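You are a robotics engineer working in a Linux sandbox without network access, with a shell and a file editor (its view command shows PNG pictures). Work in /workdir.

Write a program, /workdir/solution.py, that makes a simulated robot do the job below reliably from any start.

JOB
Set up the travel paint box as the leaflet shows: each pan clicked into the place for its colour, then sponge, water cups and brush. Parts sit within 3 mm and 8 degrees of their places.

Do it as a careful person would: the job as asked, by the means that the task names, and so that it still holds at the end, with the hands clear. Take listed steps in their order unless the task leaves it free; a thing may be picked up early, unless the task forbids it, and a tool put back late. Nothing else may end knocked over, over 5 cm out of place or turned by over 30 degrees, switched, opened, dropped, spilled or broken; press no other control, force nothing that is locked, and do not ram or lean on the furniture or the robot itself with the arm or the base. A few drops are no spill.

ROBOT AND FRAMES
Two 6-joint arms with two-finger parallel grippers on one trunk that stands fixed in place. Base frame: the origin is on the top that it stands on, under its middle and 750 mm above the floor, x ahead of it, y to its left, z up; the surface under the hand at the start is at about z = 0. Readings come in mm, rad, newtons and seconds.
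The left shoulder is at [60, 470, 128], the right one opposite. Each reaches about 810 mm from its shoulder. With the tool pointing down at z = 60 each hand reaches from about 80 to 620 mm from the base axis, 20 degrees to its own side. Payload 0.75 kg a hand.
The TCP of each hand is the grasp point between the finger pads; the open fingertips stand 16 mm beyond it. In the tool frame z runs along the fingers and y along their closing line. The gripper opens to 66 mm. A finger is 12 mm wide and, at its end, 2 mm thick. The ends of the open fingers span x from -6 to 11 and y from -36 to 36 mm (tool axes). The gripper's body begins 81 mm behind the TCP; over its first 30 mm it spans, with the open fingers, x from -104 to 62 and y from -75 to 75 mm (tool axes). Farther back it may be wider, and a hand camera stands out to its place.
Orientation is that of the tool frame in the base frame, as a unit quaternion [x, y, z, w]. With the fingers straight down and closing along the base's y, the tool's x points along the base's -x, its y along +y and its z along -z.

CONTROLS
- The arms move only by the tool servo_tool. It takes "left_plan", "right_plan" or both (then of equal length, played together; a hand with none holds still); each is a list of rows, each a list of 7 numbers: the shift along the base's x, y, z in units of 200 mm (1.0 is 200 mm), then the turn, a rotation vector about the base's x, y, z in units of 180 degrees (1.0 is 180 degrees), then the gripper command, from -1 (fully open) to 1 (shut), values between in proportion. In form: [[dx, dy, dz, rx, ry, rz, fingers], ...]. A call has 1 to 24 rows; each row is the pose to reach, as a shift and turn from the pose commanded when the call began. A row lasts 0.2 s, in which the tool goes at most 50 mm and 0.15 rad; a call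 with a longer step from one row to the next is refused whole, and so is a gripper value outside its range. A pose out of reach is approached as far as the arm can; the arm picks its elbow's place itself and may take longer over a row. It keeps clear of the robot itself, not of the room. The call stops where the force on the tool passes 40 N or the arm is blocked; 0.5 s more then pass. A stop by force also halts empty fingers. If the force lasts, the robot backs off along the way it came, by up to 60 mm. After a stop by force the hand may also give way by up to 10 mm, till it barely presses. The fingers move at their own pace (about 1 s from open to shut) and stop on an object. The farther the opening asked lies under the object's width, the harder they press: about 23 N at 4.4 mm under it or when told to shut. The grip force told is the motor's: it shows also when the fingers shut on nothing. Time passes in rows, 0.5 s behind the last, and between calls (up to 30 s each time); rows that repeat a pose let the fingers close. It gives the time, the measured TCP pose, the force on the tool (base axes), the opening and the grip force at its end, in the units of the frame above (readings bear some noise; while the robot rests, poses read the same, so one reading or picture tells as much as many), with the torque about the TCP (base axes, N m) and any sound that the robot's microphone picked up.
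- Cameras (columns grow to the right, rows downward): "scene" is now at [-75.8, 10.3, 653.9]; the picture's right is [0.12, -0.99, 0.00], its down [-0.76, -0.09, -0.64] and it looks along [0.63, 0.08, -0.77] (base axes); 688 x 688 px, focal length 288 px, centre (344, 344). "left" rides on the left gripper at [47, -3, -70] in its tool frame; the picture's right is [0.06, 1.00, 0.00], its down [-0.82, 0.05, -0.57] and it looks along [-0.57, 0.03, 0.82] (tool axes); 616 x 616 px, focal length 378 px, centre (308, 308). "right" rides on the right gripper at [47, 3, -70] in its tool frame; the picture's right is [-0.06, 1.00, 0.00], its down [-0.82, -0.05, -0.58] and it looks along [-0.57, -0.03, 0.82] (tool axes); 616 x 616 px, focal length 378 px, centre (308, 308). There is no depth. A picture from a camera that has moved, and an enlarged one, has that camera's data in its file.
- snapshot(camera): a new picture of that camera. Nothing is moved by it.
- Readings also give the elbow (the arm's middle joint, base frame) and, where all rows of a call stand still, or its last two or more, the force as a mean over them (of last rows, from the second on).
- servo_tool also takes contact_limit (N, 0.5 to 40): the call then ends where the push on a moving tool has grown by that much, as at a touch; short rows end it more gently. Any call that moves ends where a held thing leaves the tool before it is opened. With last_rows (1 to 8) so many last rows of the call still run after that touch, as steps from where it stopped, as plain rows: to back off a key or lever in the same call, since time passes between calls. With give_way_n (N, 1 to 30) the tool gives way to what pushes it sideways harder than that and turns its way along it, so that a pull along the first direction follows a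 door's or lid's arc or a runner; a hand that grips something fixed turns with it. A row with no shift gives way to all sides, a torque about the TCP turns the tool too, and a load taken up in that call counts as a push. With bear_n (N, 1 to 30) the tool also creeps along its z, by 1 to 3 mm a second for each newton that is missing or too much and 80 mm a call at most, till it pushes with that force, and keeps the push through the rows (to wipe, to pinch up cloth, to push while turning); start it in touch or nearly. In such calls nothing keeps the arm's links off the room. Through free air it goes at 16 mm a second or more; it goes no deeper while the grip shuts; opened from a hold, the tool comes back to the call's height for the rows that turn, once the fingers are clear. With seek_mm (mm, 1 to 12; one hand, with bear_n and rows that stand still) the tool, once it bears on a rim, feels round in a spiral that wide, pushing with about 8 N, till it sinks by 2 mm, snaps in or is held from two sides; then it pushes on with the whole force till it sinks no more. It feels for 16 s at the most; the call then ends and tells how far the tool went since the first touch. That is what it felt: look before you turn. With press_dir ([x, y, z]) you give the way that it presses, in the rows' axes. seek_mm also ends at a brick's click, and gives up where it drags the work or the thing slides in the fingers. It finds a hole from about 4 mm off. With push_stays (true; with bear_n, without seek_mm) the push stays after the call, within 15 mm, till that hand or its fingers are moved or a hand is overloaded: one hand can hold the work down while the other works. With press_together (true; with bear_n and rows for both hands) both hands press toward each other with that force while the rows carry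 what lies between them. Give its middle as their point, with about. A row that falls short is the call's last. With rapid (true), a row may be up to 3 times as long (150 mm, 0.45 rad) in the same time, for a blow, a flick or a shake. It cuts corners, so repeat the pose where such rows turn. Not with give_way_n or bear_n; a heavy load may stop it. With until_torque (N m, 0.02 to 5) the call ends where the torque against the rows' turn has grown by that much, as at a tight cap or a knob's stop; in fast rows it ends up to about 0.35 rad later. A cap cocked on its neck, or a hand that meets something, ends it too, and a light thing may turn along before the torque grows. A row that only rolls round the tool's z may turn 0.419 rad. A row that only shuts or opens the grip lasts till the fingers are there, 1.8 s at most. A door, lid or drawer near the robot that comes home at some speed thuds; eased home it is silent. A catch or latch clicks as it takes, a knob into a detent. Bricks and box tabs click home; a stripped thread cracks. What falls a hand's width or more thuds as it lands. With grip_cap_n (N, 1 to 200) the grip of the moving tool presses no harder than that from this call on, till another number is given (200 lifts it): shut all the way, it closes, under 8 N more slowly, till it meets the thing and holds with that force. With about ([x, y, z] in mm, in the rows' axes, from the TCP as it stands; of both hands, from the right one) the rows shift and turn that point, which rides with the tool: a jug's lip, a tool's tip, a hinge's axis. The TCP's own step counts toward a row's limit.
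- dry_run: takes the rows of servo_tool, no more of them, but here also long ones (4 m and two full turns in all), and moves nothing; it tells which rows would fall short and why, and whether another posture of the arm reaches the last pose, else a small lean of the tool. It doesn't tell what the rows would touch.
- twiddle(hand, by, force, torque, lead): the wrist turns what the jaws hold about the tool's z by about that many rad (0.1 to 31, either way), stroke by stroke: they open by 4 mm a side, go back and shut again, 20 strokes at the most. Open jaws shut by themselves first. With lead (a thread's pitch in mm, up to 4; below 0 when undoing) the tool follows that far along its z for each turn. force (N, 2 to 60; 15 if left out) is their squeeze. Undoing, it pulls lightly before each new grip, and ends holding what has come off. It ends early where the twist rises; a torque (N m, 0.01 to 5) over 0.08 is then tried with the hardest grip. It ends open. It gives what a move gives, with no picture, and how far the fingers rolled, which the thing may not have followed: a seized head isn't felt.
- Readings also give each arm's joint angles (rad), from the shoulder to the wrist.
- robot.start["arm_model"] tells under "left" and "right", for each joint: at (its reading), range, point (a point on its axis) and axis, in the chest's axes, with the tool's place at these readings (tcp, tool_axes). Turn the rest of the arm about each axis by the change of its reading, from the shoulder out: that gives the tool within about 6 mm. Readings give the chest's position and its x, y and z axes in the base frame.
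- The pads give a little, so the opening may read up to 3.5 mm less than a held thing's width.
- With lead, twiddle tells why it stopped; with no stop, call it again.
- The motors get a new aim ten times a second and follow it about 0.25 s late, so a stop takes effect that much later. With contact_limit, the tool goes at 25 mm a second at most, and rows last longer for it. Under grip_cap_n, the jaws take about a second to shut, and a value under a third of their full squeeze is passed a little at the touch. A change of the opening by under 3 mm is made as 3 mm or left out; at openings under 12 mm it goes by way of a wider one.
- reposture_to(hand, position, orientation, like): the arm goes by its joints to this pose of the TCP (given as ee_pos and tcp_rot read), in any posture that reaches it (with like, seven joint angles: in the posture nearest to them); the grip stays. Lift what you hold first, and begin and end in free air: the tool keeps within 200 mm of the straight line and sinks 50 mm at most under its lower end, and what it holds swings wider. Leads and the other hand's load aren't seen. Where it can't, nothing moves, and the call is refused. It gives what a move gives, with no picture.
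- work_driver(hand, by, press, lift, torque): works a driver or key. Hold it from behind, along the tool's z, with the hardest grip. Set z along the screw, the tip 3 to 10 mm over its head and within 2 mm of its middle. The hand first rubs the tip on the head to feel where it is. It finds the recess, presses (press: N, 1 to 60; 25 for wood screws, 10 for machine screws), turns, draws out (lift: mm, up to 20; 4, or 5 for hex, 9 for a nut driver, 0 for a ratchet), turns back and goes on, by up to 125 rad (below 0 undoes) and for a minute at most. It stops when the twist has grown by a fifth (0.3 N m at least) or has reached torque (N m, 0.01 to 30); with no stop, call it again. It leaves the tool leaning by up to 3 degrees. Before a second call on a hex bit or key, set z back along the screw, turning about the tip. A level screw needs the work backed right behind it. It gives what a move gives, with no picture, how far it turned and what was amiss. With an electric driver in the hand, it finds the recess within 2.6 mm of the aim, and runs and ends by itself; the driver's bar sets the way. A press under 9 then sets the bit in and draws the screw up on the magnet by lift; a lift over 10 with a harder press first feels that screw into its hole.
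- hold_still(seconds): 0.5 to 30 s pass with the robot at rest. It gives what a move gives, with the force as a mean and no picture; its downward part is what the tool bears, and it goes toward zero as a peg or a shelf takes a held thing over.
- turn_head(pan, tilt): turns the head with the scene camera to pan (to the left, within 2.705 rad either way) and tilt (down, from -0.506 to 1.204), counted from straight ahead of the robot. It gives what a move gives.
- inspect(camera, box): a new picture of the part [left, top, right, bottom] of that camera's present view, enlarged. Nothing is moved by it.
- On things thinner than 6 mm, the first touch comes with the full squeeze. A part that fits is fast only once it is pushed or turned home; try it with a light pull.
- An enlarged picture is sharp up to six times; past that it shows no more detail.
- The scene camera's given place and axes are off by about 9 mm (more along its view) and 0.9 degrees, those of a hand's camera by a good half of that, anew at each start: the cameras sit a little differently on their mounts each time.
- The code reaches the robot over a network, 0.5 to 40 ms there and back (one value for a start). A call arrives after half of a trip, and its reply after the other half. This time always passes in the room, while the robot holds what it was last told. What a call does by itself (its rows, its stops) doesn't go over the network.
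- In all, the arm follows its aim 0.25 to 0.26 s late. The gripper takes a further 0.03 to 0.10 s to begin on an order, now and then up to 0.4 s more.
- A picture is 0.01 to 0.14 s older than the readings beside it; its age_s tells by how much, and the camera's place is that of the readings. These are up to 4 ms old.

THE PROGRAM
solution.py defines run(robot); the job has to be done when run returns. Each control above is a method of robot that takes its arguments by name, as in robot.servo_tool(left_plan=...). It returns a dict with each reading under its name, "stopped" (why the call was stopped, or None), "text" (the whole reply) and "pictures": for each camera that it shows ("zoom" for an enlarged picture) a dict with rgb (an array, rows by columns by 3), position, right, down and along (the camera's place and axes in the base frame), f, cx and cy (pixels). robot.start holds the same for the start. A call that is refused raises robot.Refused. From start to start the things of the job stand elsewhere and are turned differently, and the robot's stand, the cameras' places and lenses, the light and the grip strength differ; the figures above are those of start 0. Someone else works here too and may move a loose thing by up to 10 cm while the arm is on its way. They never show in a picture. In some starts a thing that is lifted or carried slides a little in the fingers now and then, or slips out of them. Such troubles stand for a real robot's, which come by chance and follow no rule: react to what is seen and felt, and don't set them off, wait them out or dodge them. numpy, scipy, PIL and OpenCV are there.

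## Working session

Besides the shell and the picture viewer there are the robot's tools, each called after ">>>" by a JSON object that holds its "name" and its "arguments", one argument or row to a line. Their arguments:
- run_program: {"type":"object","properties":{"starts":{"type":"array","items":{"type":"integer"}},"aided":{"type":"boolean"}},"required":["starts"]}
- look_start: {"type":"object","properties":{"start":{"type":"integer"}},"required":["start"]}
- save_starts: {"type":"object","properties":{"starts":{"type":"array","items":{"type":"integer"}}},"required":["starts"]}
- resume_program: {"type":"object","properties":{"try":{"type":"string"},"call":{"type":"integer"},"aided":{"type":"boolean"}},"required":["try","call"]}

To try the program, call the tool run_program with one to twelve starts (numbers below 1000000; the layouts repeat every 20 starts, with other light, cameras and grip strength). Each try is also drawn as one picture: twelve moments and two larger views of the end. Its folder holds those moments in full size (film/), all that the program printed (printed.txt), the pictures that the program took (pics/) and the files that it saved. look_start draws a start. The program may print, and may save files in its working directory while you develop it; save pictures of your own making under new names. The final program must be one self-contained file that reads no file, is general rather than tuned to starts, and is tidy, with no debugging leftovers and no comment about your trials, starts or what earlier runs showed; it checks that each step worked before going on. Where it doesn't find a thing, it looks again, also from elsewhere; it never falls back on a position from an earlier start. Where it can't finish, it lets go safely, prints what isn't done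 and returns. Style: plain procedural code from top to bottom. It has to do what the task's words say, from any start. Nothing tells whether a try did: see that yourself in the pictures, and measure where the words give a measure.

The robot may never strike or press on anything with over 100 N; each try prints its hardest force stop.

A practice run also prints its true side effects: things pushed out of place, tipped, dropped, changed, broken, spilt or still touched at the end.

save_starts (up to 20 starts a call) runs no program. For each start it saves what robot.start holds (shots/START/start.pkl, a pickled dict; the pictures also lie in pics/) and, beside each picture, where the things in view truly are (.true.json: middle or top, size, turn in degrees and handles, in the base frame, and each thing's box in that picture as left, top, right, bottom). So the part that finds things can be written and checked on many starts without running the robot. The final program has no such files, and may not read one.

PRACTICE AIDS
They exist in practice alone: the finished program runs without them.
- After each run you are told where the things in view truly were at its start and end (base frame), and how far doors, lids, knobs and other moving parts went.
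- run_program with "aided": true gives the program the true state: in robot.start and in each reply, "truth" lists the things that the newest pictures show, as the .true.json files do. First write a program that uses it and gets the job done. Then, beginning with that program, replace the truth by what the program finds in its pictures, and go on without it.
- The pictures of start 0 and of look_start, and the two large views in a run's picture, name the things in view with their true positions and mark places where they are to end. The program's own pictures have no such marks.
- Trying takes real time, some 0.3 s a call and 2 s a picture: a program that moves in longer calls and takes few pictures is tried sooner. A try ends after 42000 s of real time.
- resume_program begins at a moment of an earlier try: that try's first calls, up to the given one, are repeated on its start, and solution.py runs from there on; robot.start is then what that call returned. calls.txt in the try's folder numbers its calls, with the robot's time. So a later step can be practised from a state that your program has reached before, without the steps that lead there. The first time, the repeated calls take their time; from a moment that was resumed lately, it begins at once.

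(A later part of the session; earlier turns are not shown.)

>>> {"name": "run_program", "arguments": {
  "starts": [600,601,603,605,607,608,611,612,614,616,618,619]
}}

```text
start 600: the program ran to its end; ended at 1059 s after 492 calls; force stops 0; side effects: none; picture: runs/046_start600/film.png
truly, at the start (base frame, mm): firm sponge block middle [478.0, 361.0, 23.0], turned -134.0 degrees; small water cup middle [397.0, -95.0, 27.0], turned -90.0 degrees; small water cup middle [196.0, -210.0, 27.0], turned 40.0 degrees; short travel brush middle [466.0, -122.0, 28.0], turned -90.0 degrees; white full pan middle [413.0, -153.0, 19.0], turned 179.0 degrees; yellow full pan middle [156.0, 171.0, 6.0], turned -30.0 degrees; orange full pan middle [365.0, -231.0, 13.0], turned 178.0 degrees; red full pan middle [197.0, 406.0, 15.0], turned -22.0 degrees; pink full pan middle [403.0, 359.0, 19.0], turned 30.0 degrees; purple full pan middle [368.0, -176.0, 19.0], turned 17.0 degrees; blue full pan middle [180.0, 72.0, 13.0], turned -122.0 degrees; teal full pan middle [273.0, -126.0, 19.0], turned -126.0 degrees; green full pan middle [199.0, 2.0, 19.0], turned 93.0 degrees; brown full pan middle [446.0, 279.0, 19.0], turned -13.0 degrees; grey full pan middle [355.0, 390.0, 19.0], turned 37.0 degrees; black full pan middle [249.0, -230.0, 13.0], turned 0.0 degrees
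truly, at the end (base frame, mm): firm sponge block middle [292.0, 186.0, 25.0], turned -90.0 degrees; small water cup middle [318.0, -1.0, 30.0], turned -90.0 degrees; small water cup middle [264.0, -1.0, 30.0], turned 8.0 degrees; short travel brush middle [292.0, 96.0, 30.0], turned -90.0 degrees; white full pan middle [319.0, 153.0, 21.0], turned -91.0 degrees; yellow full pan middle [319.0, 130.0, 21.0], turned 89.0 degrees; orange full pan middle [319.0, 107.0, 21.0], turned 89.0 degrees; red full pan middle [319.0, 84.0, 21.0], turned -90.0 degrees; pink full pan middle [319.0, 61.0, 21.0], turned 90.0 degrees; purple full pan middle [319.0, 39.0, 21.0], turned 90.0 degrees; blue full pan middle [265.0, 153.0, 21.0], turned -91.0 degrees; teal full pan middle [265.0, 130.0, 21.0], turned 90.0 degrees; green full pan middle [265.0, 107.0, 21.0], turned 90.0 degrees; brown full pan middle [265.0, 84.0, 21.0], turned 90.0 degrees; grey full pan middle [265.0, 62.0, 21.0], turned -90.0 degrees; black full pan middle [265.0, 39.0, 21.0], turned 89.0 degrees
The paint box is set up.
calls 486 real 1585 cpu 201

start 601: the program ran to its end; ended at 907 s after 451 calls; force stops 0; side effects: none; picture: runs/046_start601/film.png
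truly, at the start (base frame, mm): firm sponge block middle [180.0, 164.0, 19.0], turned 136.0 degrees; small water cup middle [175.0, -149.0, 20.0], turned 74.0 degrees; small water cup middle [261.0, -45.0, 27.0], turned 55.0 degrees; short travel brush middle [466.0, -72.0, 28.0], turned -90.0 degrees; white full pan middle [207.0, -18.0, 19.0], turned 122.0 degrees; yellow full pan middle [416.0, 430.0, 19.0], turned 104.0 degrees; orange full pan middle [420.0, -74.0, 19.0], turned 79.0 degrees; red full pan middle [370.0, 462.0, 6.0], turned 96.0 degrees; pink full pan middle [166.0, 367.0, 10.0], turned -33.0 degrees; purple full pan middle [277.0, -108.0, 19.0], turned -83.0 degrees; blue full pan middle [281.0, 304.0, 19.0], turned 22.0 degrees; teal full pan middle [233.0, -167.0, 19.0], turned 26.0 degrees; green full pan middle [393.0, -30.0, 19.0], turned -102.0 degrees; brown full pan middle [467.0, 411.0, 19.0], turned -21.0 degrees; grey full pan middle [287.0, 464.0, 12.0], turned -1.0 degrees; black full pan middle [207.0, -77.0, 19.0], turned 162.0 degrees
truly, at the end (base frame, mm): firm sponge block middle [293.0, 236.0, 25.0], turned -90.0 degrees; small water cup middle [266.0, 48.0, 30.0], turned -37.0 degrees; small water cup middle [320.0, 49.0, 30.0], turned 66.0 degrees; short travel brush middle [294.0, 144.0, 30.0], turned -90.0 degrees; white full pan middle [320.0, 202.0, 21.0], turned 90.0 degrees; yellow full pan middle [320.0, 180.0, 21.0], turned 90.0 degrees; orange full pan middle [320.0, 157.0, 21.0], turned 90.0 degrees; red full pan middle [320.0, 134.0, 21.0], turned -90.0 degrees; pink full pan middle [320.0, 111.0, 21.0], turned 90.0 degrees; purple full pan middle [320.0, 88.0, 21.0], turned -90.0 degrees; blue full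 pan middle [266.0, 203.0, 21.0], turned -90.0 degrees; teal full pan middle [266.0, 180.0, 21.0], turned -91.0 degrees; green full pan middle [266.0, 157.0, 21.0], turned 90.0 degrees; brown full pan middle [266.0, 134.0, 21.0], turned -90.0 degrees; grey full pan middle [266.0, 112.0, 21.0], turned -90.0 degrees; black full pan middle [266.0, 89.0, 21.0], turned 90.0 degrees
The paint box is set up.
calls 445 real 1377 cpu 141

start 603: the program ran to its end; ended at 1510 s after 737 calls; force stops 0; side effects: none; picture: runs/046_start603/film.png
truly, at the start (base frame, mm): firm sponge block middle [427.0, 371.0, 23.0], turned -112.0 degrees; small water cup middle [393.0, -164.0, 27.0], turned -127.0 degrees; small water cup middle [157.0, -140.0, 17.0], turned 88.0 degrees; short travel brush middle [466.0, -122.0, 28.0], turned -90.0 degrees; white full pan middle [548.0, -150.0, 19.0], turned -114.0 degrees; yellow full pan middle [229.0, 279.0, 19.0], turned -90.0 degrees; orange full pan middle [268.0, -184.0, 19.0], turned -153.0 degrees; red full pan middle [340.0, 413.0, 6.0], turned 79.0 degrees; pink full pan middle [327.0, 294.0, 19.0], turned -125.0 degrees; purple full pan middle [171.0, 21.0, 10.0], turned 76.0 degrees; blue full pan middle [468.0, 230.0, 19.0], turned 175.0 degrees; teal full pan middle [208.0, -30.0, 19.0], turned 5.0 degrees; green full pan middle [204.0, -87.0, 19.0], turned -118.0 degrees; brown full pan middle [375.0, 268.0, 19.0], turned -6.0 degrees; grey full pan middle [208.0, 406.0, 16.0], turned 23.0 degrees; black full pan middle [305.0, -85.0, 19.0], turned -141.0 degrees
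truly, at the end (base frame, mm): firm sponge block middle [291.0, 185.0, 25.0], turned -90.0 degrees; small water cup middle [319.0, -3.0, 30.0], turned -95.0 degrees; small water cup middle [266.0, -2.0, 30.0], turned -117.0 degrees; short travel brush middle [291.0, 94.0, 30.0], turned -90.0 degrees; white full pan middle [319.0, 152.0, 21.0], turned -91.0 degrees; yellow full pan middle [319.0, 129.0, 21.0], turned -89.0 degrees; orange full pan middle [319.0, 106.0, 21.0], turned 90.0 degrees; red full pan middle [319.0, 83.0, 21.0], turned 90.0 degrees; pink full pan middle [319.0, 61.0, 21.0], turned 90.0 degrees; purple full pan middle [319.0, 38.0, 21.0], turned 90.0 degrees; blue full pan middle [265.0, 152.0, 21.0], turned 90.0 degrees; teal full pan middle [265.0, 129.0, 21.0], turned -90.0 degrees; green full pan middle [265.0, 106.0, 21.0], turned 90.0 degrees; brown full pan middle [265.0, 83.0, 21.0], turned 90.0 degrees; grey full pan middle [265.0, 60.0, 21.0], turned 90.0 degrees; black full pan middle [265.0, 38.0, 21.0], turned -90.0 degrees
The paint box is set up.
calls 733 real 2056 cpu 271

start 605: the program ran to its end; ended at 895 s after 448 calls; force stops 0; side effects: none; picture: runs/046_start605/film.png
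truly, at the start (base frame, mm): firm sponge block middle [452.0, 314.0, 23.0], turned -150.0 degrees; small water cup middle [404.0, -52.0, 27.0], turned -92.0 degrees; small water cup middle [353.0, -189.0, 27.0], turned 68.0 degrees; short travel brush middle [466.0, -122.0, 28.0], turned -90.0 degrees; white full pan middle [237.0, -88.0, 19.0], turned -44.0 degrees; yellow full pan middle [211.0, 289.0, 19.0], turned 79.0 degrees; orange full pan middle [420.0, -233.0, 6.0], turned -101.0 degrees; red full pan middle [341.0, 287.0, 19.0], turned 86.0 degrees; pink full pan middle [178.0, 105.0, 12.0], turned -90.0 degrees; purple full pan middle [383.0, -118.0, 19.0], turned -38.0 degrees; blue full pan middle [199.0, 159.0, 19.0], turned -112.0 degrees; teal full pan middle [521.0, -160.0, 19.0], turned 74.0 degrees; green full pan middle [285.0, -95.0, 19.0], turned -55.0 degrees; brown full pan middle [181.0, 385.0, 6.0], turned -179.0 degrees; grey full pan middle [177.0, 208.0, 12.0], turned 124.0 degrees; black full pan middle [292.0, -227.0, 15.0], turned -26.0 degrees
truly, at the end (base frame, mm): firm sponge block middle [294.0, 186.0, 25.0], turned -90.0 degrees; small water cup middle [321.0, -2.0, 30.0], turned -64.0 degrees; small water cup middle [267.0, -1.0, 30.0], turned 68.0 degrees; short travel brush middle [294.0, 95.0, 30.0], turned -90.0 degrees; white full pan middle [321.0, 152.0, 21.0], turned 90.0 degrees; yellow full pan middle [321.0, 129.0, 21.0], turned 90.0 degrees; orange full pan middle [321.0, 106.0, 21.0], turned -90.0 degrees; red full pan middle [321.0, 84.0, 21.0], turned 91.0 degrees; pink full pan middle [321.0, 61.0, 21.0], turned -90.0 degrees; purple full pan middle [321.0, 38.0, 21.0], turned -90.0 degrees; blue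 full pan middle [267.0, 152.0, 21.0], turned -90.0 degrees; teal full pan middle [267.0, 129.0, 21.0], turned 90.0 degrees; green full pan middle [267.0, 106.0, 21.0], turned 90.0 degrees; brown full pan middle [267.0, 84.0, 21.0], turned 90.0 degrees; grey full pan middle [267.0, 61.0, 21.0], turned 90.0 degrees; black full pan middle [267.0, 38.0, 21.0], turned 91.0 degrees
The paint box is set up.
calls 443 real 1382 cpu 124

start 607: the program ran to its end; ended at 943 s after 462 calls; force stops 0; side effects: none; picture: runs/046_start607/film.png
truly, at the start (base frame, mm): firm sponge block middle [378.0, 299.0, 23.0], turned 173.0 degrees; small water cup middle [299.0, -88.0, 27.0], turned 137.0 degrees; small water cup middle [370.0, -141.0, 27.0], turned -178.0 degrees; short travel brush middle [466.0, -122.0, 28.0], turned -90.0 degrees; white full pan middle [203.0, -138.0, 19.0], turned 108.0 degrees; yellow full pan middle [246.0, 413.0, 6.0], turned 92.0 degrees; orange full pan middle [198.0, 94.0, 19.0], turned 34.0 degrees; red full pan middle [258.0, 266.0, 19.0], turned 43.0 degrees; pink full pan middle [174.0, 229.0, 10.0], turned -47.0 degrees; purple full pan middle [179.0, 159.0, 12.0], turned 91.0 degrees; blue full pan middle [434.0, 257.0, 19.0], turned -132.0 degrees; teal full pan middle [174.0, -11.0, 6.0], turned 6.0 degrees; green full pan middle [410.0, -240.0, 10.0], turned -149.0 degrees; brown full pan middle [454.0, 345.0, 19.0], turned -99.0 degrees; grey full pan middle [281.0, 374.0, 19.0], turned 118.0 degrees; black full pan middle [206.0, -65.0, 19.0], turned -145.0 degrees
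truly, at the end (base frame, mm): firm sponge block middle [291.0, 185.0, 25.0], turned -91.0 degrees; small water cup middle [316.0, -2.0, 30.0], turned 160.0 degrees; small water cup middle [262.0, -2.0, 30.0], turned -134.0 degrees; short travel brush middle [291.0, 93.0, 30.0], turned -91.0 degrees; white full pan middle [318.0, 152.0, 21.0], turned 89.0 degrees; yellow full pan middle [318.0, 129.0, 21.0], turned 89.0 degrees; orange full pan middle [317.0, 106.0, 21.0], turned 89.0 degrees; red full pan middle [317.0, 83.0, 21.0], turned -90.0 degrees; pink full pan middle [317.0, 60.0, 21.0], turned 89.0 degrees; purple full pan middle [317.0, 38.0, 21.0], turned -91.0 degrees; blue full pan middle [264.0, 152.0, 21.0], turned 90.0 degrees; teal full pan middle [264.0, 129.0, 21.0], turned -91.0 degrees; green full pan middle [263.0, 107.0, 21.0], turned 90.0 degrees; brown full pan middle [263.0, 84.0, 21.0], turned -91.0 degrees; grey full pan middle [263.0, 61.0, 21.0], turned 89.0 degrees; black full pan middle [263.0, 38.0, 21.0], turned -91.0 degrees
The paint box is set up.
calls 456 real 1470 cpu 182

start 608: the program ran to its end; ended at 966 s after 475 calls; force stops 0; side effects: none; picture: runs/046_start608/film.png
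truly, at the start (base frame, mm): firm sponge block middle [169.0, 204.0, 8.0], turned -167.0 degrees; small water cup middle [406.0, -255.0, 27.0], turned -61.0 degrees; small water cup middle [535.0, -299.0, 27.0], turned -126.0 degrees; short travel brush middle [467.0, -222.0, 28.0], turned -90.0 degrees; white full pan middle [268.0, -197.0, 19.0], turned -123.0 degrees; yellow full pan middle [387.0, 154.0, 19.0], turned 161.0 degrees; orange full pan middle [379.0, -328.0, 14.0], turned -180.0 degrees; red full pan middle [307.0, 259.0, 19.0], turned -165.0 degrees; pink full pan middle [181.0, 315.0, 6.0], turned 148.0 degrees; purple full pan middle [330.0, -209.0, 19.0], turned 15.0 degrees; blue full pan middle [389.0, 296.0, 19.0], turned -174.0 degrees; teal full pan middle [183.0, -330.0, 6.0], turned -135.0 degrees; green full pan middle [200.0, -245.0, 19.0], turned -36.0 degrees; brown full pan middle [479.0, 227.0, 19.0], turned 18.0 degrees; grey full pan middle [466.0, 278.0, 19.0], turned 152.0 degrees; black full pan middle [206.0, -173.0, 19.0], turned -105.0 degrees
truly, at the end (base frame, mm): firm sponge block middle [291.0, 86.0, 25.0], turned -90.0 degrees; small water cup middle [265.0, -101.0, 30.0], turned -59.0 degrees; small water cup middle [319.0, -101.0, 30.0], turned -36.0 degrees; short travel brush middle [291.0, -5.0, 30.0], turned -90.0 degrees; white full pan middle [319.0, 53.0, 21.0], turned 90.0 degrees; yellow full pan middle [319.0, 30.0, 21.0], turned 90.0 degrees; orange full pan middle [319.0, 7.0, 21.0], turned -91.0 degrees; red full pan middle [319.0, -15.0, 21.0], turned 91.0 degrees; pink full pan middle [319.0, -38.0, 21.0], turned -89.0 degrees; purple full pan middle [319.0, -61.0, 21.0], turned -89.0 degrees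; blue full pan middle [265.0, 53.0, 21.0], turned 90.0 degrees; teal full pan middle [265.0, 30.0, 21.0], turned 90.0 degrees; green full pan middle [265.0, 7.0, 21.0], turned -90.0 degrees; brown full pan middle [265.0, -16.0, 21.0], turned -90.0 degrees; grey full pan middle [265.0, -38.0, 21.0], turned 90.0 degrees; black full pan middle [265.0, -61.0, 21.0], turned -90.0 degrees
The paint box is set up.
calls 469 real 1416 cpu 136

start 611: the program ran to its end; ended at 1115 s after 502 calls; force stops 0; side effects: none; picture: runs/046_start611/film.png
truly, at the start (base frame, mm): firm sponge block middle [465.0, 263.0, 23.0], turned -40.0 degrees; small water cup middle [353.0, -77.0, 27.0], turned 71.0 degrees; small water cup middle [419.0, -146.0, 27.0], turned -14.0 degrees; short travel brush middle [466.0, -122.0, 28.0], turned -90.0 degrees; white full pan middle [503.0, -167.0, 19.0], turned -70.0 degrees; yellow full pan middle [208.0, 295.0, 19.0], turned -133.0 degrees; orange full pan middle [207.0, -203.0, 19.0], turned -103.0 degrees; red full pan middle [266.0, 372.0, 19.0], turned 2.0 degrees; pink full pan middle [170.0, 374.0, 10.0], turned 32.0 degrees; purple full pan middle [194.0, -90.0, 19.0], turned -81.0 degrees; blue full pan middle [461.0, 345.0, 19.0], turned 5.0 degrees; teal full pan middle [275.0, -137.0, 19.0], turned 85.0 degrees; green full pan middle [318.0, -202.0, 19.0], turned 178.0 degrees; brown full pan middle [410.0, 412.0, 6.0], turned 80.0 degrees; grey full pan middle [417.0, 330.0, 19.0], turned -178.0 degrees; black full pan middle [433.0, -232.0, 12.0], turned 0.0 degrees
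truly, at the end (base frame, mm): firm sponge block middle [293.0, 186.0, 25.0], turned 90.0 degrees; small water cup middle [266.0, -2.0, 30.0], turned 146.0 degrees; small water cup middle [321.0, -1.0, 30.0], turned 14.0 degrees; short travel brush middle [293.0, 94.0, 30.0], turned -90.0 degrees; white full pan middle [321.0, 153.0, 21.0], turned 90.0 degrees; yellow full pan middle [321.0, 130.0, 21.0], turned -90.0 degrees; orange full pan middle [321.0, 107.0, 21.0], turned 90.0 degrees; red full pan middle [321.0, 84.0, 21.0], turned 90.0 degrees; pink full pan middle [321.0, 62.0, 21.0], turned -90.0 degrees; purple full pan middle [320.0, 39.0, 21.0], turned 90.0 degrees; blue full pan middle [267.0, 153.0, 21.0], turned 90.0 degrees; teal full pan middle [267.0, 130.0, 21.0], turned -90.0 degrees; green full pan middle [267.0, 107.0, 21.0], turned 90.0 degrees; brown full pan middle [267.0, 84.0, 21.0], turned -90.0 degrees; grey full pan middle [267.0, 62.0, 21.0], turned -90.0 degrees; black full pan middle [266.0, 39.0, 21.0], turned 91.0 degrees
The paint box is set up.
calls 494 real 1673 cpu 247

start 612: the program ran to its end; ended at 986 s after 479 calls; force stops 0; side effects: none; picture: runs/046_start612/film.png
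truly, at the start (base frame, mm): firm sponge block middle [206.0, 315.0, 19.0], turned 165.0 degrees; small water cup middle [259.0, -205.0, 27.0], turned 83.0 degrees; small water cup middle [414.0, -336.0, 20.0], turned 65.0 degrees; short travel brush middle [466.0, -222.0, 28.0], turned -90.0 degrees; white full pan middle [195.0, -243.0, 19.0], turned 96.0 degrees; yellow full pan middle [396.0, 274.0, 19.0], turned -73.0 degrees; orange full pan middle [328.0, -195.0, 19.0], turned -108.0 degrees; red full pan middle [280.0, 319.0, 10.0], turned 130.0 degrees; pink full pan middle [420.0, 142.0, 19.0], turned 49.0 degrees; purple full pan middle [181.0, 55.0, 13.0], turned 88.0 degrees; blue full pan middle [309.0, 192.0, 19.0], turned -154.0 degrees; teal full pan middle [208.0, -346.0, 10.0], turned 104.0 degrees; green full pan middle [201.0, -46.0, 19.0], turned 40.0 degrees; brown full pan middle [198.0, 223.0, 19.0], turned 38.0 degrees; grey full pan middle [468.0, 141.0, 19.0], turned 10.0 degrees; black full pan middle [409.0, -206.0, 19.0], turned -54.0 degrees
truly, at the end (base frame, mm): firm sponge block middle [291.0, 85.0, 25.0], turned -90.0 degrees; small water cup middle [318.0, -102.0, 30.0], turned 64.0 degrees; small water cup middle [264.0, -102.0, 30.0], turned -153.0 degrees; short travel brush middle [292.0, -5.0, 30.0], turned -90.0 degrees; white full pan middle [318.0, 52.0, 21.0], turned -90.0 degrees; yellow full pan middle [318.0, 29.0, 21.0], turned -90.0 degrees; orange full pan middle [318.0, 6.0, 21.0], turned -90.0 degrees; red full pan middle [318.0, -16.0, 21.0], turned 90.0 degrees; pink full pan middle [318.0, -39.0, 21.0], turned -90.0 degrees; purple full pan middle [318.0, -62.0, 21.0], turned 90.0 degrees; blue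 full pan middle [264.0, 52.0, 21.0], turned 90.0 degrees; teal full pan middle [264.0, 29.0, 21.0], turned -90.0 degrees; green full pan middle [264.0, 6.0, 21.0], turned 90.0 degrees; brown full pan middle [264.0, -16.0, 21.0], turned 89.0 degrees; grey full pan middle [264.0, -39.0, 21.0], turned -90.0 degrees; black full pan middle [264.0, -62.0, 21.0], turned -90.0 degrees
The paint box is set up.
calls 473 real 1458 cpu 146

start 614: the program ran to its end; ended at 1010 s after 480 calls; force stops 0; side effects: none; picture: runs/046_start614/film.png
truly, at the start (base frame, mm): firm sponge block middle [174.0, 301.0, 8.0], turned 156.0 degrees; small water cup middle [408.0, -171.0, 27.0], turned -23.0 degrees; small water cup middle [260.0, -304.0, 27.0], turned -25.0 degrees; short travel brush middle [467.0, -222.0, 28.0], turned -90.0 degrees; white full pan middle [234.0, -166.0, 19.0], turned -27.0 degrees; yellow full pan middle [335.0, 240.0, 19.0], turned -174.0 degrees; orange full pan middle [526.0, -250.0, 19.0], turned -36.0 degrees; red full pan middle [423.0, 243.0, 19.0], turned 57.0 degrees; pink full pan middle [323.0, 152.0, 19.0], turned -119.0 degrees; purple full pan middle [281.0, -177.0, 19.0], turned 35.0 degrees; blue full pan middle [170.0, 77.0, 6.0], turned -64.0 degrees; teal full pan middle [181.0, -177.0, 13.0], turned 111.0 degrees; green full pan middle [205.0, -257.0, 19.0], turned -5.0 degrees; brown full pan middle [377.0, 295.0, 19.0], turned 85.0 degrees; grey full pan middle [199.0, 224.0, 19.0], turned -27.0 degrees; black full pan middle [419.0, -314.0, 19.0], turned 118.0 degrees
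truly, at the end (base frame, mm): firm sponge block middle [292.0, 86.0, 25.0], turned 90.0 degrees; small water cup middle [265.0, -101.0, 30.0], turned -3.0 degrees; small water cup middle [319.0, -102.0, 30.0], turned 1.0 degrees; short travel brush middle [292.0, -6.0, 30.0], turned -90.0 degrees; white full pan middle [319.0, 52.0, 21.0], turned -90.0 degrees; yellow full pan middle [319.0, 29.0, 21.0], turned 90.0 degrees; orange full pan middle [319.0, 6.0, 21.0], turned 90.0 degrees; red full pan middle [319.0, -16.0, 21.0], turned -89.0 degrees; pink full pan middle [319.0, -39.0, 21.0], turned 90.0 degrees; purple full pan middle [319.0, -62.0, 21.0], turned -90.0 degrees; blue full pan middle [265.0, 52.0, 21.0], turned -90.0 degrees; teal full pan middle [265.0, 29.0, 21.0], turned -91.0 degrees; green full pan middle [265.0, 6.0, 21.0], turned 90.0 degrees; brown full pan middle [265.0, -16.0, 21.0], turned 90.0 degrees; grey full pan middle [265.0, -39.0, 21.0], turned -90.0 degrees; black full pan middle [265.0, -62.0, 21.0], turned 90.0 degrees
The paint box is set up.
calls 476 real 1390 cpu 127

start 616: the program ran to its end; ended at 895 s after 447 calls; force stops 0; side effects: none; picture: runs/046_start616/film.png
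truly, at the start (base frame, mm): firm sponge block middle [333.0, 307.0, 20.0], turned -125.0 degrees; small water cup middle [509.0, -267.0, 27.0], turned -113.0 degrees; small water cup middle [152.0, -152.0, 17.0], turned -85.0 degrees; short travel brush middle [466.0, -222.0, 28.0], turned -90.0 degrees; white full pan middle [193.0, -60.0, 19.0], turned 119.0 degrees; yellow full pan middle [232.0, 241.0, 19.0], turned 144.0 degrees; orange full pan middle [396.0, -325.0, 16.0], turned 27.0 degrees; red full pan middle [421.0, 276.0, 19.0], turned 23.0 degrees; pink full pan middle [382.0, 223.0, 19.0], turned 47.0 degrees; purple full pan middle [226.0, -308.0, 19.0], turned 113.0 degrees; blue full pan middle [443.0, 130.0, 19.0], turned -61.0 degrees; teal full pan middle [322.0, -269.0, 19.0], turned -143.0 degrees; green full pan middle [405.0, -185.0, 19.0], turned 45.0 degrees; brown full pan middle [464.0, 237.0, 19.0], turned 11.0 degrees; grey full pan middle [320.0, 154.0, 19.0], turned 47.0 degrees; black full pan middle [224.0, -260.0, 19.0], turned 153.0 degrees
truly, at the end (base frame, mm): firm sponge block middle [291.0, 85.0, 25.0], turned -90.0 degrees; small water cup middle [318.0, -102.0, 30.0], turned -16.0 degrees; small water cup middle [265.0, -101.0, 30.0], turned -49.0 degrees; short travel brush middle [291.0, -8.0, 30.0], turned -90.0 degrees; white full pan middle [318.0, 52.0, 21.0], turned 90.0 degrees; yellow full pan middle [318.0, 29.0, 21.0], turned 91.0 degrees; orange full pan middle [318.0, 7.0, 21.0], turned -90.0 degrees; red full pan middle [318.0, -16.0, 21.0], turned -90.0 degrees; pink full pan middle [318.0, -39.0, 21.0], turned 90.0 degrees; purple full pan middle [318.0, -62.0, 21.0], turned 90.0 degrees;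 blue full pan middle [264.0, 52.0, 21.0], turned -90.0 degrees; teal full pan middle [264.0, 29.0, 21.0], turned -90.0 degrees; green full pan middle [264.0, 7.0, 21.0], turned 90.0 degrees; brown full pan middle [264.0, -16.0, 21.0], turned 90.0 degrees; grey full pan middle [264.0, -39.0, 21.0], turned 90.0 degrees; black full pan middle [264.0, -62.0, 21.0], turned 90.0 degrees
The paint box is set up.
calls 445 real 1347 cpu 117

start 618: the program ran to its end; ended at 1149 s after 544 calls; force stops 0; side effects: none; picture: runs/046_start618/film.png
truly, at the start (base frame, mm): firm sponge block middle [461.0, 330.0, 23.0], turned -66.0 degrees; small water cup middle [378.0, -70.0, 27.0], turned -169.0 degrees; small water cup middle [414.0, -209.0, 27.0], turned -79.0 degrees; short travel brush middle [466.0, -122.0, 28.0], turned -90.0 degrees; white full pan middle [169.0, -17.0, 10.0], turned 17.0 degrees; yellow full pan middle [222.0, 383.0, 19.0], turned 28.0 degrees; orange full pan middle [220.0, -104.0, 19.0], turned -83.0 degrees; red full pan middle [296.0, 318.0, 19.0], turned 39.0 degrees; pink full pan middle [425.0, 278.0, 19.0], turned 114.0 degrees; purple full pan middle [302.0, -65.0, 19.0], turned -165.0 degrees; blue full pan middle [304.0, 239.0, 19.0], turned 80.0 degrees; teal full pan middle [196.0, -60.0, 19.0], turned 62.0 degrees; green full pan middle [162.0, 72.0, 6.0], turned 5.0 degrees; brown full pan middle [185.0, 293.0, 15.0], turned 72.0 degrees; grey full pan middle [194.0, 190.0, 19.0], turned -89.0 degrees; black full pan middle [196.0, -235.0, 10.0], turned 74.0 degrees
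truly, at the end (base frame, mm): firm sponge block middle [291.0, 185.0, 25.0], turned 90.0 degrees; small water cup middle [319.0, -2.0, 30.0], turned -146.0 degrees; small water cup middle [265.0, -2.0, 30.0], turned -27.0 degrees; short travel brush middle [291.0, 93.0, 30.0], turned -89.0 degrees; white full pan middle [318.0, 152.0, 21.0], turned -90.0 degrees; yellow full pan middle [318.0, 129.0, 21.0], turned 89.0 degrees; orange full pan middle [318.0, 107.0, 21.0], turned -90.0 degrees; red full pan middle [318.0, 84.0, 21.0], turned 90.0 degrees; pink full pan middle [318.0, 61.0, 21.0], turned 90.0 degrees; purple full pan middle [319.0, 38.0, 21.0], turned 90.0 degrees; blue full pan middle [264.0, 152.0, 21.0], turned 90.0 degrees; teal full pan middle [264.0, 129.0, 21.0], turned 91.0 degrees; green full pan middle [264.0, 106.0, 21.0], turned -90.0 degrees; brown full pan middle [264.0, 84.0, 21.0], turned 90.0 degrees; grey full pan middle [264.0, 61.0, 21.0], turned -90.0 degrees; black full pan middle [265.0, 38.0, 21.0], turned 91.0 degrees
The paint box is set up.
calls 536 real 1720 cpu 252

start 619: the program ran to its end; ended at 1141 s after 549 calls; force stops 0; side effects: none; picture: runs/046_start619/film.png
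truly, at the start (base frame, mm): firm sponge block middle [243.0, 423.0, 8.0], turned 145.0 degrees; small water cup middle [157.0, -90.0, 17.0], turned -87.0 degrees; small water cup middle [264.0, -111.0, 27.0], turned 170.0 degrees; short travel brush middle [466.0, -122.0, 28.0], turned -90.0 degrees; white full pan middle [210.0, -169.0, 19.0], turned -164.0 degrees; yellow full pan middle [180.0, 244.0, 13.0], turned 136.0 degrees; orange full pan middle [326.0, -73.0, 19.0], turned 134.0 degrees; red full pan middle [408.0, 333.0, 19.0], turned -116.0 degrees; pink full pan middle [330.0, 304.0, 19.0], turned 68.0 degrees; purple full pan middle [176.0, 1.0, 6.0], turned -90.0 degrees; blue full pan middle [183.0, 123.0, 13.0], turned 90.0 degrees; teal full pan middle [358.0, -245.0, 10.0], turned 113.0 degrees; green full pan middle [296.0, -235.0, 12.0], turned -8.0 degrees; brown full pan middle [177.0, 338.0, 10.0], turned -176.0 degrees; grey full pan middle [490.0, 335.0, 19.0], turned 74.0 degrees; black full pan middle [226.0, -240.0, 10.0], turned -87.0 degrees
truly, at the end (base frame, mm): firm sponge block middle [291.0, 186.0, 25.0], turned 90.0 degrees; small water cup middle [264.0, -1.0, 30.0], turned 5.0 degrees; small water cup middle [318.0, -1.0, 30.0], turned 173.0 degrees; short travel brush middle [292.0, 94.0, 30.0], turned -90.0 degrees; white full pan middle [318.0, 153.0, 21.0], turned -90.0 degrees; yellow full pan middle [318.0, 130.0, 21.0], turned 90.0 degrees; orange full pan middle [318.0, 107.0, 21.0], turned -89.0 degrees; red full pan middle [318.0, 84.0, 21.0], turned -90.0 degrees; pink full pan middle [318.0, 62.0, 21.0], turned 90.0 degrees; purple full pan middle [318.0, 39.0, 21.0], turned -91.0 degrees; blue full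 pan middle [264.0, 153.0, 21.0], turned 90.0 degrees; teal full pan middle [264.0, 130.0, 21.0], turned -90.0 degrees; green full pan middle [264.0, 107.0, 21.0], turned -90.0 degrees; brown full pan middle [264.0, 84.0, 21.0], turned 90.0 degrees; grey full pan middle [264.0, 62.0, 21.0], turned -90.0 degrees; black full pan middle [264.0, 39.0, 21.0], turned 90.0 degrees
The paint box is set up.
calls 538 real 1636 cpu 175
```

```bash
cd /workdir; python summ.py 046 | grep -v "True picks=[23] lowers=[345] pics" | cut -c1-150; for d in runs/046_*; do grep "== INSTALL" $d/trace.txt | awk '{print $3 ($4=="True"||$5=="True"?"":"!")}' | tr '\n' ' '; echo; done | sort | uniq -c
```

```text
===== runs/046_start600 The paint box is set up. | calls 486 real 1585 cpu 201
   yellow True picks=3 lowers=5 spot=1 lowfail=1 pics ['40']
   pink True picks=1 pickfail=1 lowers=2 notthere=1 search=1 pics ['52']
   == CHECK clicks 12 loose 0 unseated=1 pics []
===== runs/046_start601 The paint box is set up. | calls 445 real 1377 cpu 141
===== runs/046_start603 The paint box is set up. | calls 733 real 2056 cpu 271
   ready True search=2 pics ['31']
   red False picks=10 lowers=20 spot=10 lowfail=10 pics ['44']
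   white True picks=2 pickfail=2 lowers=3 notthere=1 search=1 unseated=2 pics ['103']
   blue True picks=1 pickfail=2 lowers=2 notthere=1 search=1 pics ['149']
   red True picks=2 lowers=5 spot=1 lowfail=1 pics ['165']
===== runs/046_start605 The paint box is set up. | calls 443 real 1382 cpu 124
   white True picks=1 lowers=4 pics ['58']
   == CHECK clicks 12 loose 0 unseated=1 pics ['122']
===== runs/046_start607 The paint box is set up. | calls 456 real 1470 cpu 182
   red True picks=1 pickfail=1 lowers=2 notthere=1 search=1 pics ['37']
   brush True picks=1 pickfail=1 lowers=2 pics ['125']
===== runs/046_start608 The paint box is set up. | calls 469 real 1416 cpu 136
   front cup True picks=1 pickfail=1 lowers=2 notthere=1 search=1 pics ['111']
===== runs/046_start611 The paint box is set up. | calls 494 real 1673 cpu 247
   ready True search=2 pics ['31']
   white True picks=2 pickfail=3 lowers=3 notthere=1 search=1 unseated=5 pics ['61']
   grey True picks=1 pickfail=1 lowers=2 notthere=1 search=1 pics ['97']
===== runs/046_start612 The paint box is set up. | calls 473 real 1458 cpu 146
   == CHECK clicks 12 loose 0 unseated=1 pics []
===== runs/046_start614 The paint box is set up. | calls 476 real 1390 cpu 127
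   == CHECK clicks 12 loose 3 unseated=1 pics ['107']
   == CHECK clicks 12 loose 1 unseated=1 pics ['117']
   == CHECK clicks 12 loose 0 unseated=2 pics ['123']
===== runs/046_start616 The paint box is set up. | calls 445 real 1347 cpu 117
   brush True picks=1 lowers=2 unseated=1 pics ['116']
===== runs/046_start618 The paint box is set up. | calls 536 real 1720 cpu 252
   purple True picks=1 pickfail=1 lowers=2 notthere=1 search=1 pics ['32']
   white True picks=4 lowers=5 pics ['66']
   green True picks=4 pickfail=1 lowers=5 pics ['106']
===== runs/046_start619 The paint box is set up. | calls 538 real 1636 cpu 175
   brown True picks=2 lowers=3 denied=1 pics ['75']
   brush True picks=2 lowers=5 unseated=3 pics ['129']
     11 purple red yellow pink orange white black brown teal grey green blue sponge back front brush 
      1 purple red! yellow pink orange white black brown teal grey green blue red sponge back front brush 
```

```bash
cd /workdir && T=runs/046_start603/trace.txt; grep -v "travel\|gap \|  move " $T | sed -n '1,12p' | cut -c1-420; echo ...; awk '/INSTALL purple/,/INSTALL red/' $T | cut -c1-170 | sed -n '1,52p'
```

```text
calibrate left True 9 [ 0.   0.3 -0.2 -0.4  0.9  3.2 -0.  -0.4  0.2  3.4  2.7  0.   2.2  4.4 -0.6  0.2 -0.3 -0.4] box [290.5  90.9  18.    0.    0.    0. ] white [169.5 166.  168.5] cpu 24
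calibrate right True 18 [ -0.1  -0.4  -0.2   1.   -0.7  -4.5   0.    0.4   0.6   6.6   2.3  -0.    2.3  -2.1 -12.    0.1  -0.2   0.3] box [292.8  92.5  18.    0.    0.    0.3] white [165.7 170.3 176.5] cpu 25
identify pic 31 missing ['white'] cpu 29
  clutter 10 [('purple', [171.0, 21.0, 10.0], 92), ('red', [339.0, 418.0, 6.0], 0), ('yellow', [228.0, 281.0, 19.0], 1), ('pink', [326.0, 297.0, 19.0], 1), ('orange', [270.0, -184.0, 19.0], 1), ('black', [306.0, -84.0, 19.0], 1), ('brown', [375.0, 271.0, 19.0], 1), ('teal', [208.0, -30.0, 19.0], 1), ('grey', [206.0, 409.0, 16.0], 41), ('green', [205.0, -87.0, 19.0], 1), ('blue', [468.0, 234.0, 19.0], 1), ('sponge', [
identify pic 32 missing [] cpu 27
ready True cpu 106 real 579
 plan purple  cpu 5 call 64 t=188
    look pic 33 purple moved [ 0.6  0.6  1.1 -0.6  2.   0.1] at [171.9  21.4  10.8] tilt 90 share 0.89 len 146 col 0.20
      stop at -1.5
    look pic 35 purple moved [ 0.2  0.4 -0.9  0.3 -0.1  0.2] at [341.1 343.   22.4] tilt 90 share 0.87 len 139 col 0.05
 plan purple  cpu 5 call 78 t=243
    look pic 36 purple moved [ 0.6  0.4 -1.6  0.3  0.3 -0.7] at [341.7 343.5  20.8] tilt 91 share 0.86 len 243 col 0.11
...
== INSTALL purple True cpu 17 real 744
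 plan red  cpu 0 call 116 t=322
        travel left True [ 0.  -0.5 -0.9  0.   0.1 -0.1]
    look pic 44 red moved [ -1.2  -2.1  -1.1   1.2   2.  179.7] at [338.1 415.5   4.7] tilt 1 share 0.89 len 242 col 0.20
        gap 43 -> 43.1 0.1
        move True [-1.6  1.   0.7  0.  -0.2  0. ] F [-0.1  0.4  1.3] z 21
        gap 0 -> 29.2 15.6
        move True [ 0.2 -0.4 -0.1  0.1 -0.4  0.1] F [ 0.7 -1.2 -3.5] z 46
  PICK red left w30 o43 tilt 1>0 final gap 29.2
        travel left True [ 0.7 -0.  -0.2  0.   0.1 -0.1]
    held pic 45 [ 0.5 -0.1 -1.3  0.4 -0.7 -0.5] share 0.86 len 221 gap 29.2
      box [-0.4  0.9  0.8 -0.5  0.2  0.1] share 0.78 len 831
  LOWER refused red
  SPOT_FOR [127.3  53.    6. ]
        travel left True [ 0.5  1.6 -1.5  0.1 -0.1 -0. ]
    held pic 46 [ 0.5 -0.1 -1.3  0.  -0.6 -0.6] share 0.86 len 218 gap 29.2
      stop at -1.5
        move True [ 0.7 -0.5  2.3 -0.2 -0.  -0.2] F [-1.2  0.4 11.6] z 20
        gap 36 -> 36.1 0.0
        move True [ 0.7 -0.3 -1.9  0.1 -0.1  0. ] F [ 0.2 -0.1 -4. ] z 58
      LETGO dz 0.0 F 11.6 gap 29.2 ff 15.8 | dz 0.1 F -0.2 gap 29.2 ff 15.6 | dz 0.2 F -0.7 gap 36.1 ff 0.0
    look pic 47 red moved [  0.1  -0.3  -0.3   0.   -0.5 179.8] at [128.2  52.1   6.4] tilt 1 share 0.94 len 242 col 0.33
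 plan red  cpu 0 call 133 t=359
        travel left True [-0.5  1.6 -2.2  0.1  0.1  0.1]
    look pic 48 red moved [ 0.   0.  -0.1 -0.6  0.4  0. ] at [128.2  52.2   6.3] tilt 0 share 0.90 len 216 col 0.29
        gap 32 -> 32.2 0.0
        move True [ 0.5 -0.5 -0.7  0.2  0.1 -0.1] F [-1.1 -0.4  1.4] z 23
        gap 0 -> 18.2 15.2
        move True [ 0.7 -0.2  0.5 -0.   0.   0.1] F [-1.   0.1 -2.8] z 48
  PICK red left w19 o32 tilt 0>0 final gap 18.2
        travel left True [ 0.   2.5  0.   0.  -0.1 -0.2]
    held pic 49 [ 0.2 -0.   0.4  0.1  0.3 -0.2] share 0.85 len 177 gap 18.2
      box [-0.1 -0.5  0.4 -0.1 -0.3 -0. ] share 0.82 len 906
  LOWER refused red
  SPOT_FOR [127.2  52.6   6. ]
        travel left True [ 1.2 -0.3 -0.7  0.1 -0.  -0.3]
    held pic 50 [ 0.4 -0.  -0.3  0.1 -0.1 -0.2] share 0.82 len 177 gap 18.2
      stop at -1.5
        move True [ 1.  -0.5  2.   0.  -0.1 -0.4] F [ 0.9  0.2 11.3] z 20
        gap 25 -> 25.2 0.1
        move True [ 1.3  0.8 -0.2  0.2 -0.1 -0. ] F [-0.1 -0.2 -2.5] z 57
      LETGO dz 0.0 F 11.3 gap 18.2 ff 15.3 | dz 0.0 F -0.8 gap 18.2 ff 15.7 | dz 0.2 F -0.6 gap 25.2 ff 0.1
    look pic 51 red moved [ 0.7  0.5  0.1  0.4  0.1 -0. ] at [128.9  52.6   6.6] tilt 0 share 0.92 len 216 col 0.43
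 plan red  cpu 0 call 150 t=392
        travel left True [ 1.  -0.6  1.  -0.  -0.1 -0.2]
    look pic 52 red moved [-0.1 -0.1 -0.2  0.1  0.   0. ] at [128.8  52.5   6.4] tilt 1 share 0.93 len 217 col 0.43
        gap 32 -> 32.2 0.1
        move True [ 0.5  0.2  0.2  0.1 -0.1  0.2] F [ 0.  -0.7  1.4] z 23
        gap 0 -> 18.2 15.6
        move True [ 0.2  0.5  0.3 -0.  -0.   0.2] F [-0.4 -0.5 -2.7] z 48
  PICK red left w19 o32 tilt 1>0 final gap 18.2
        travel left True [ 0.3 -1.5 -0.1 -0.2  0.  -0. ]
```

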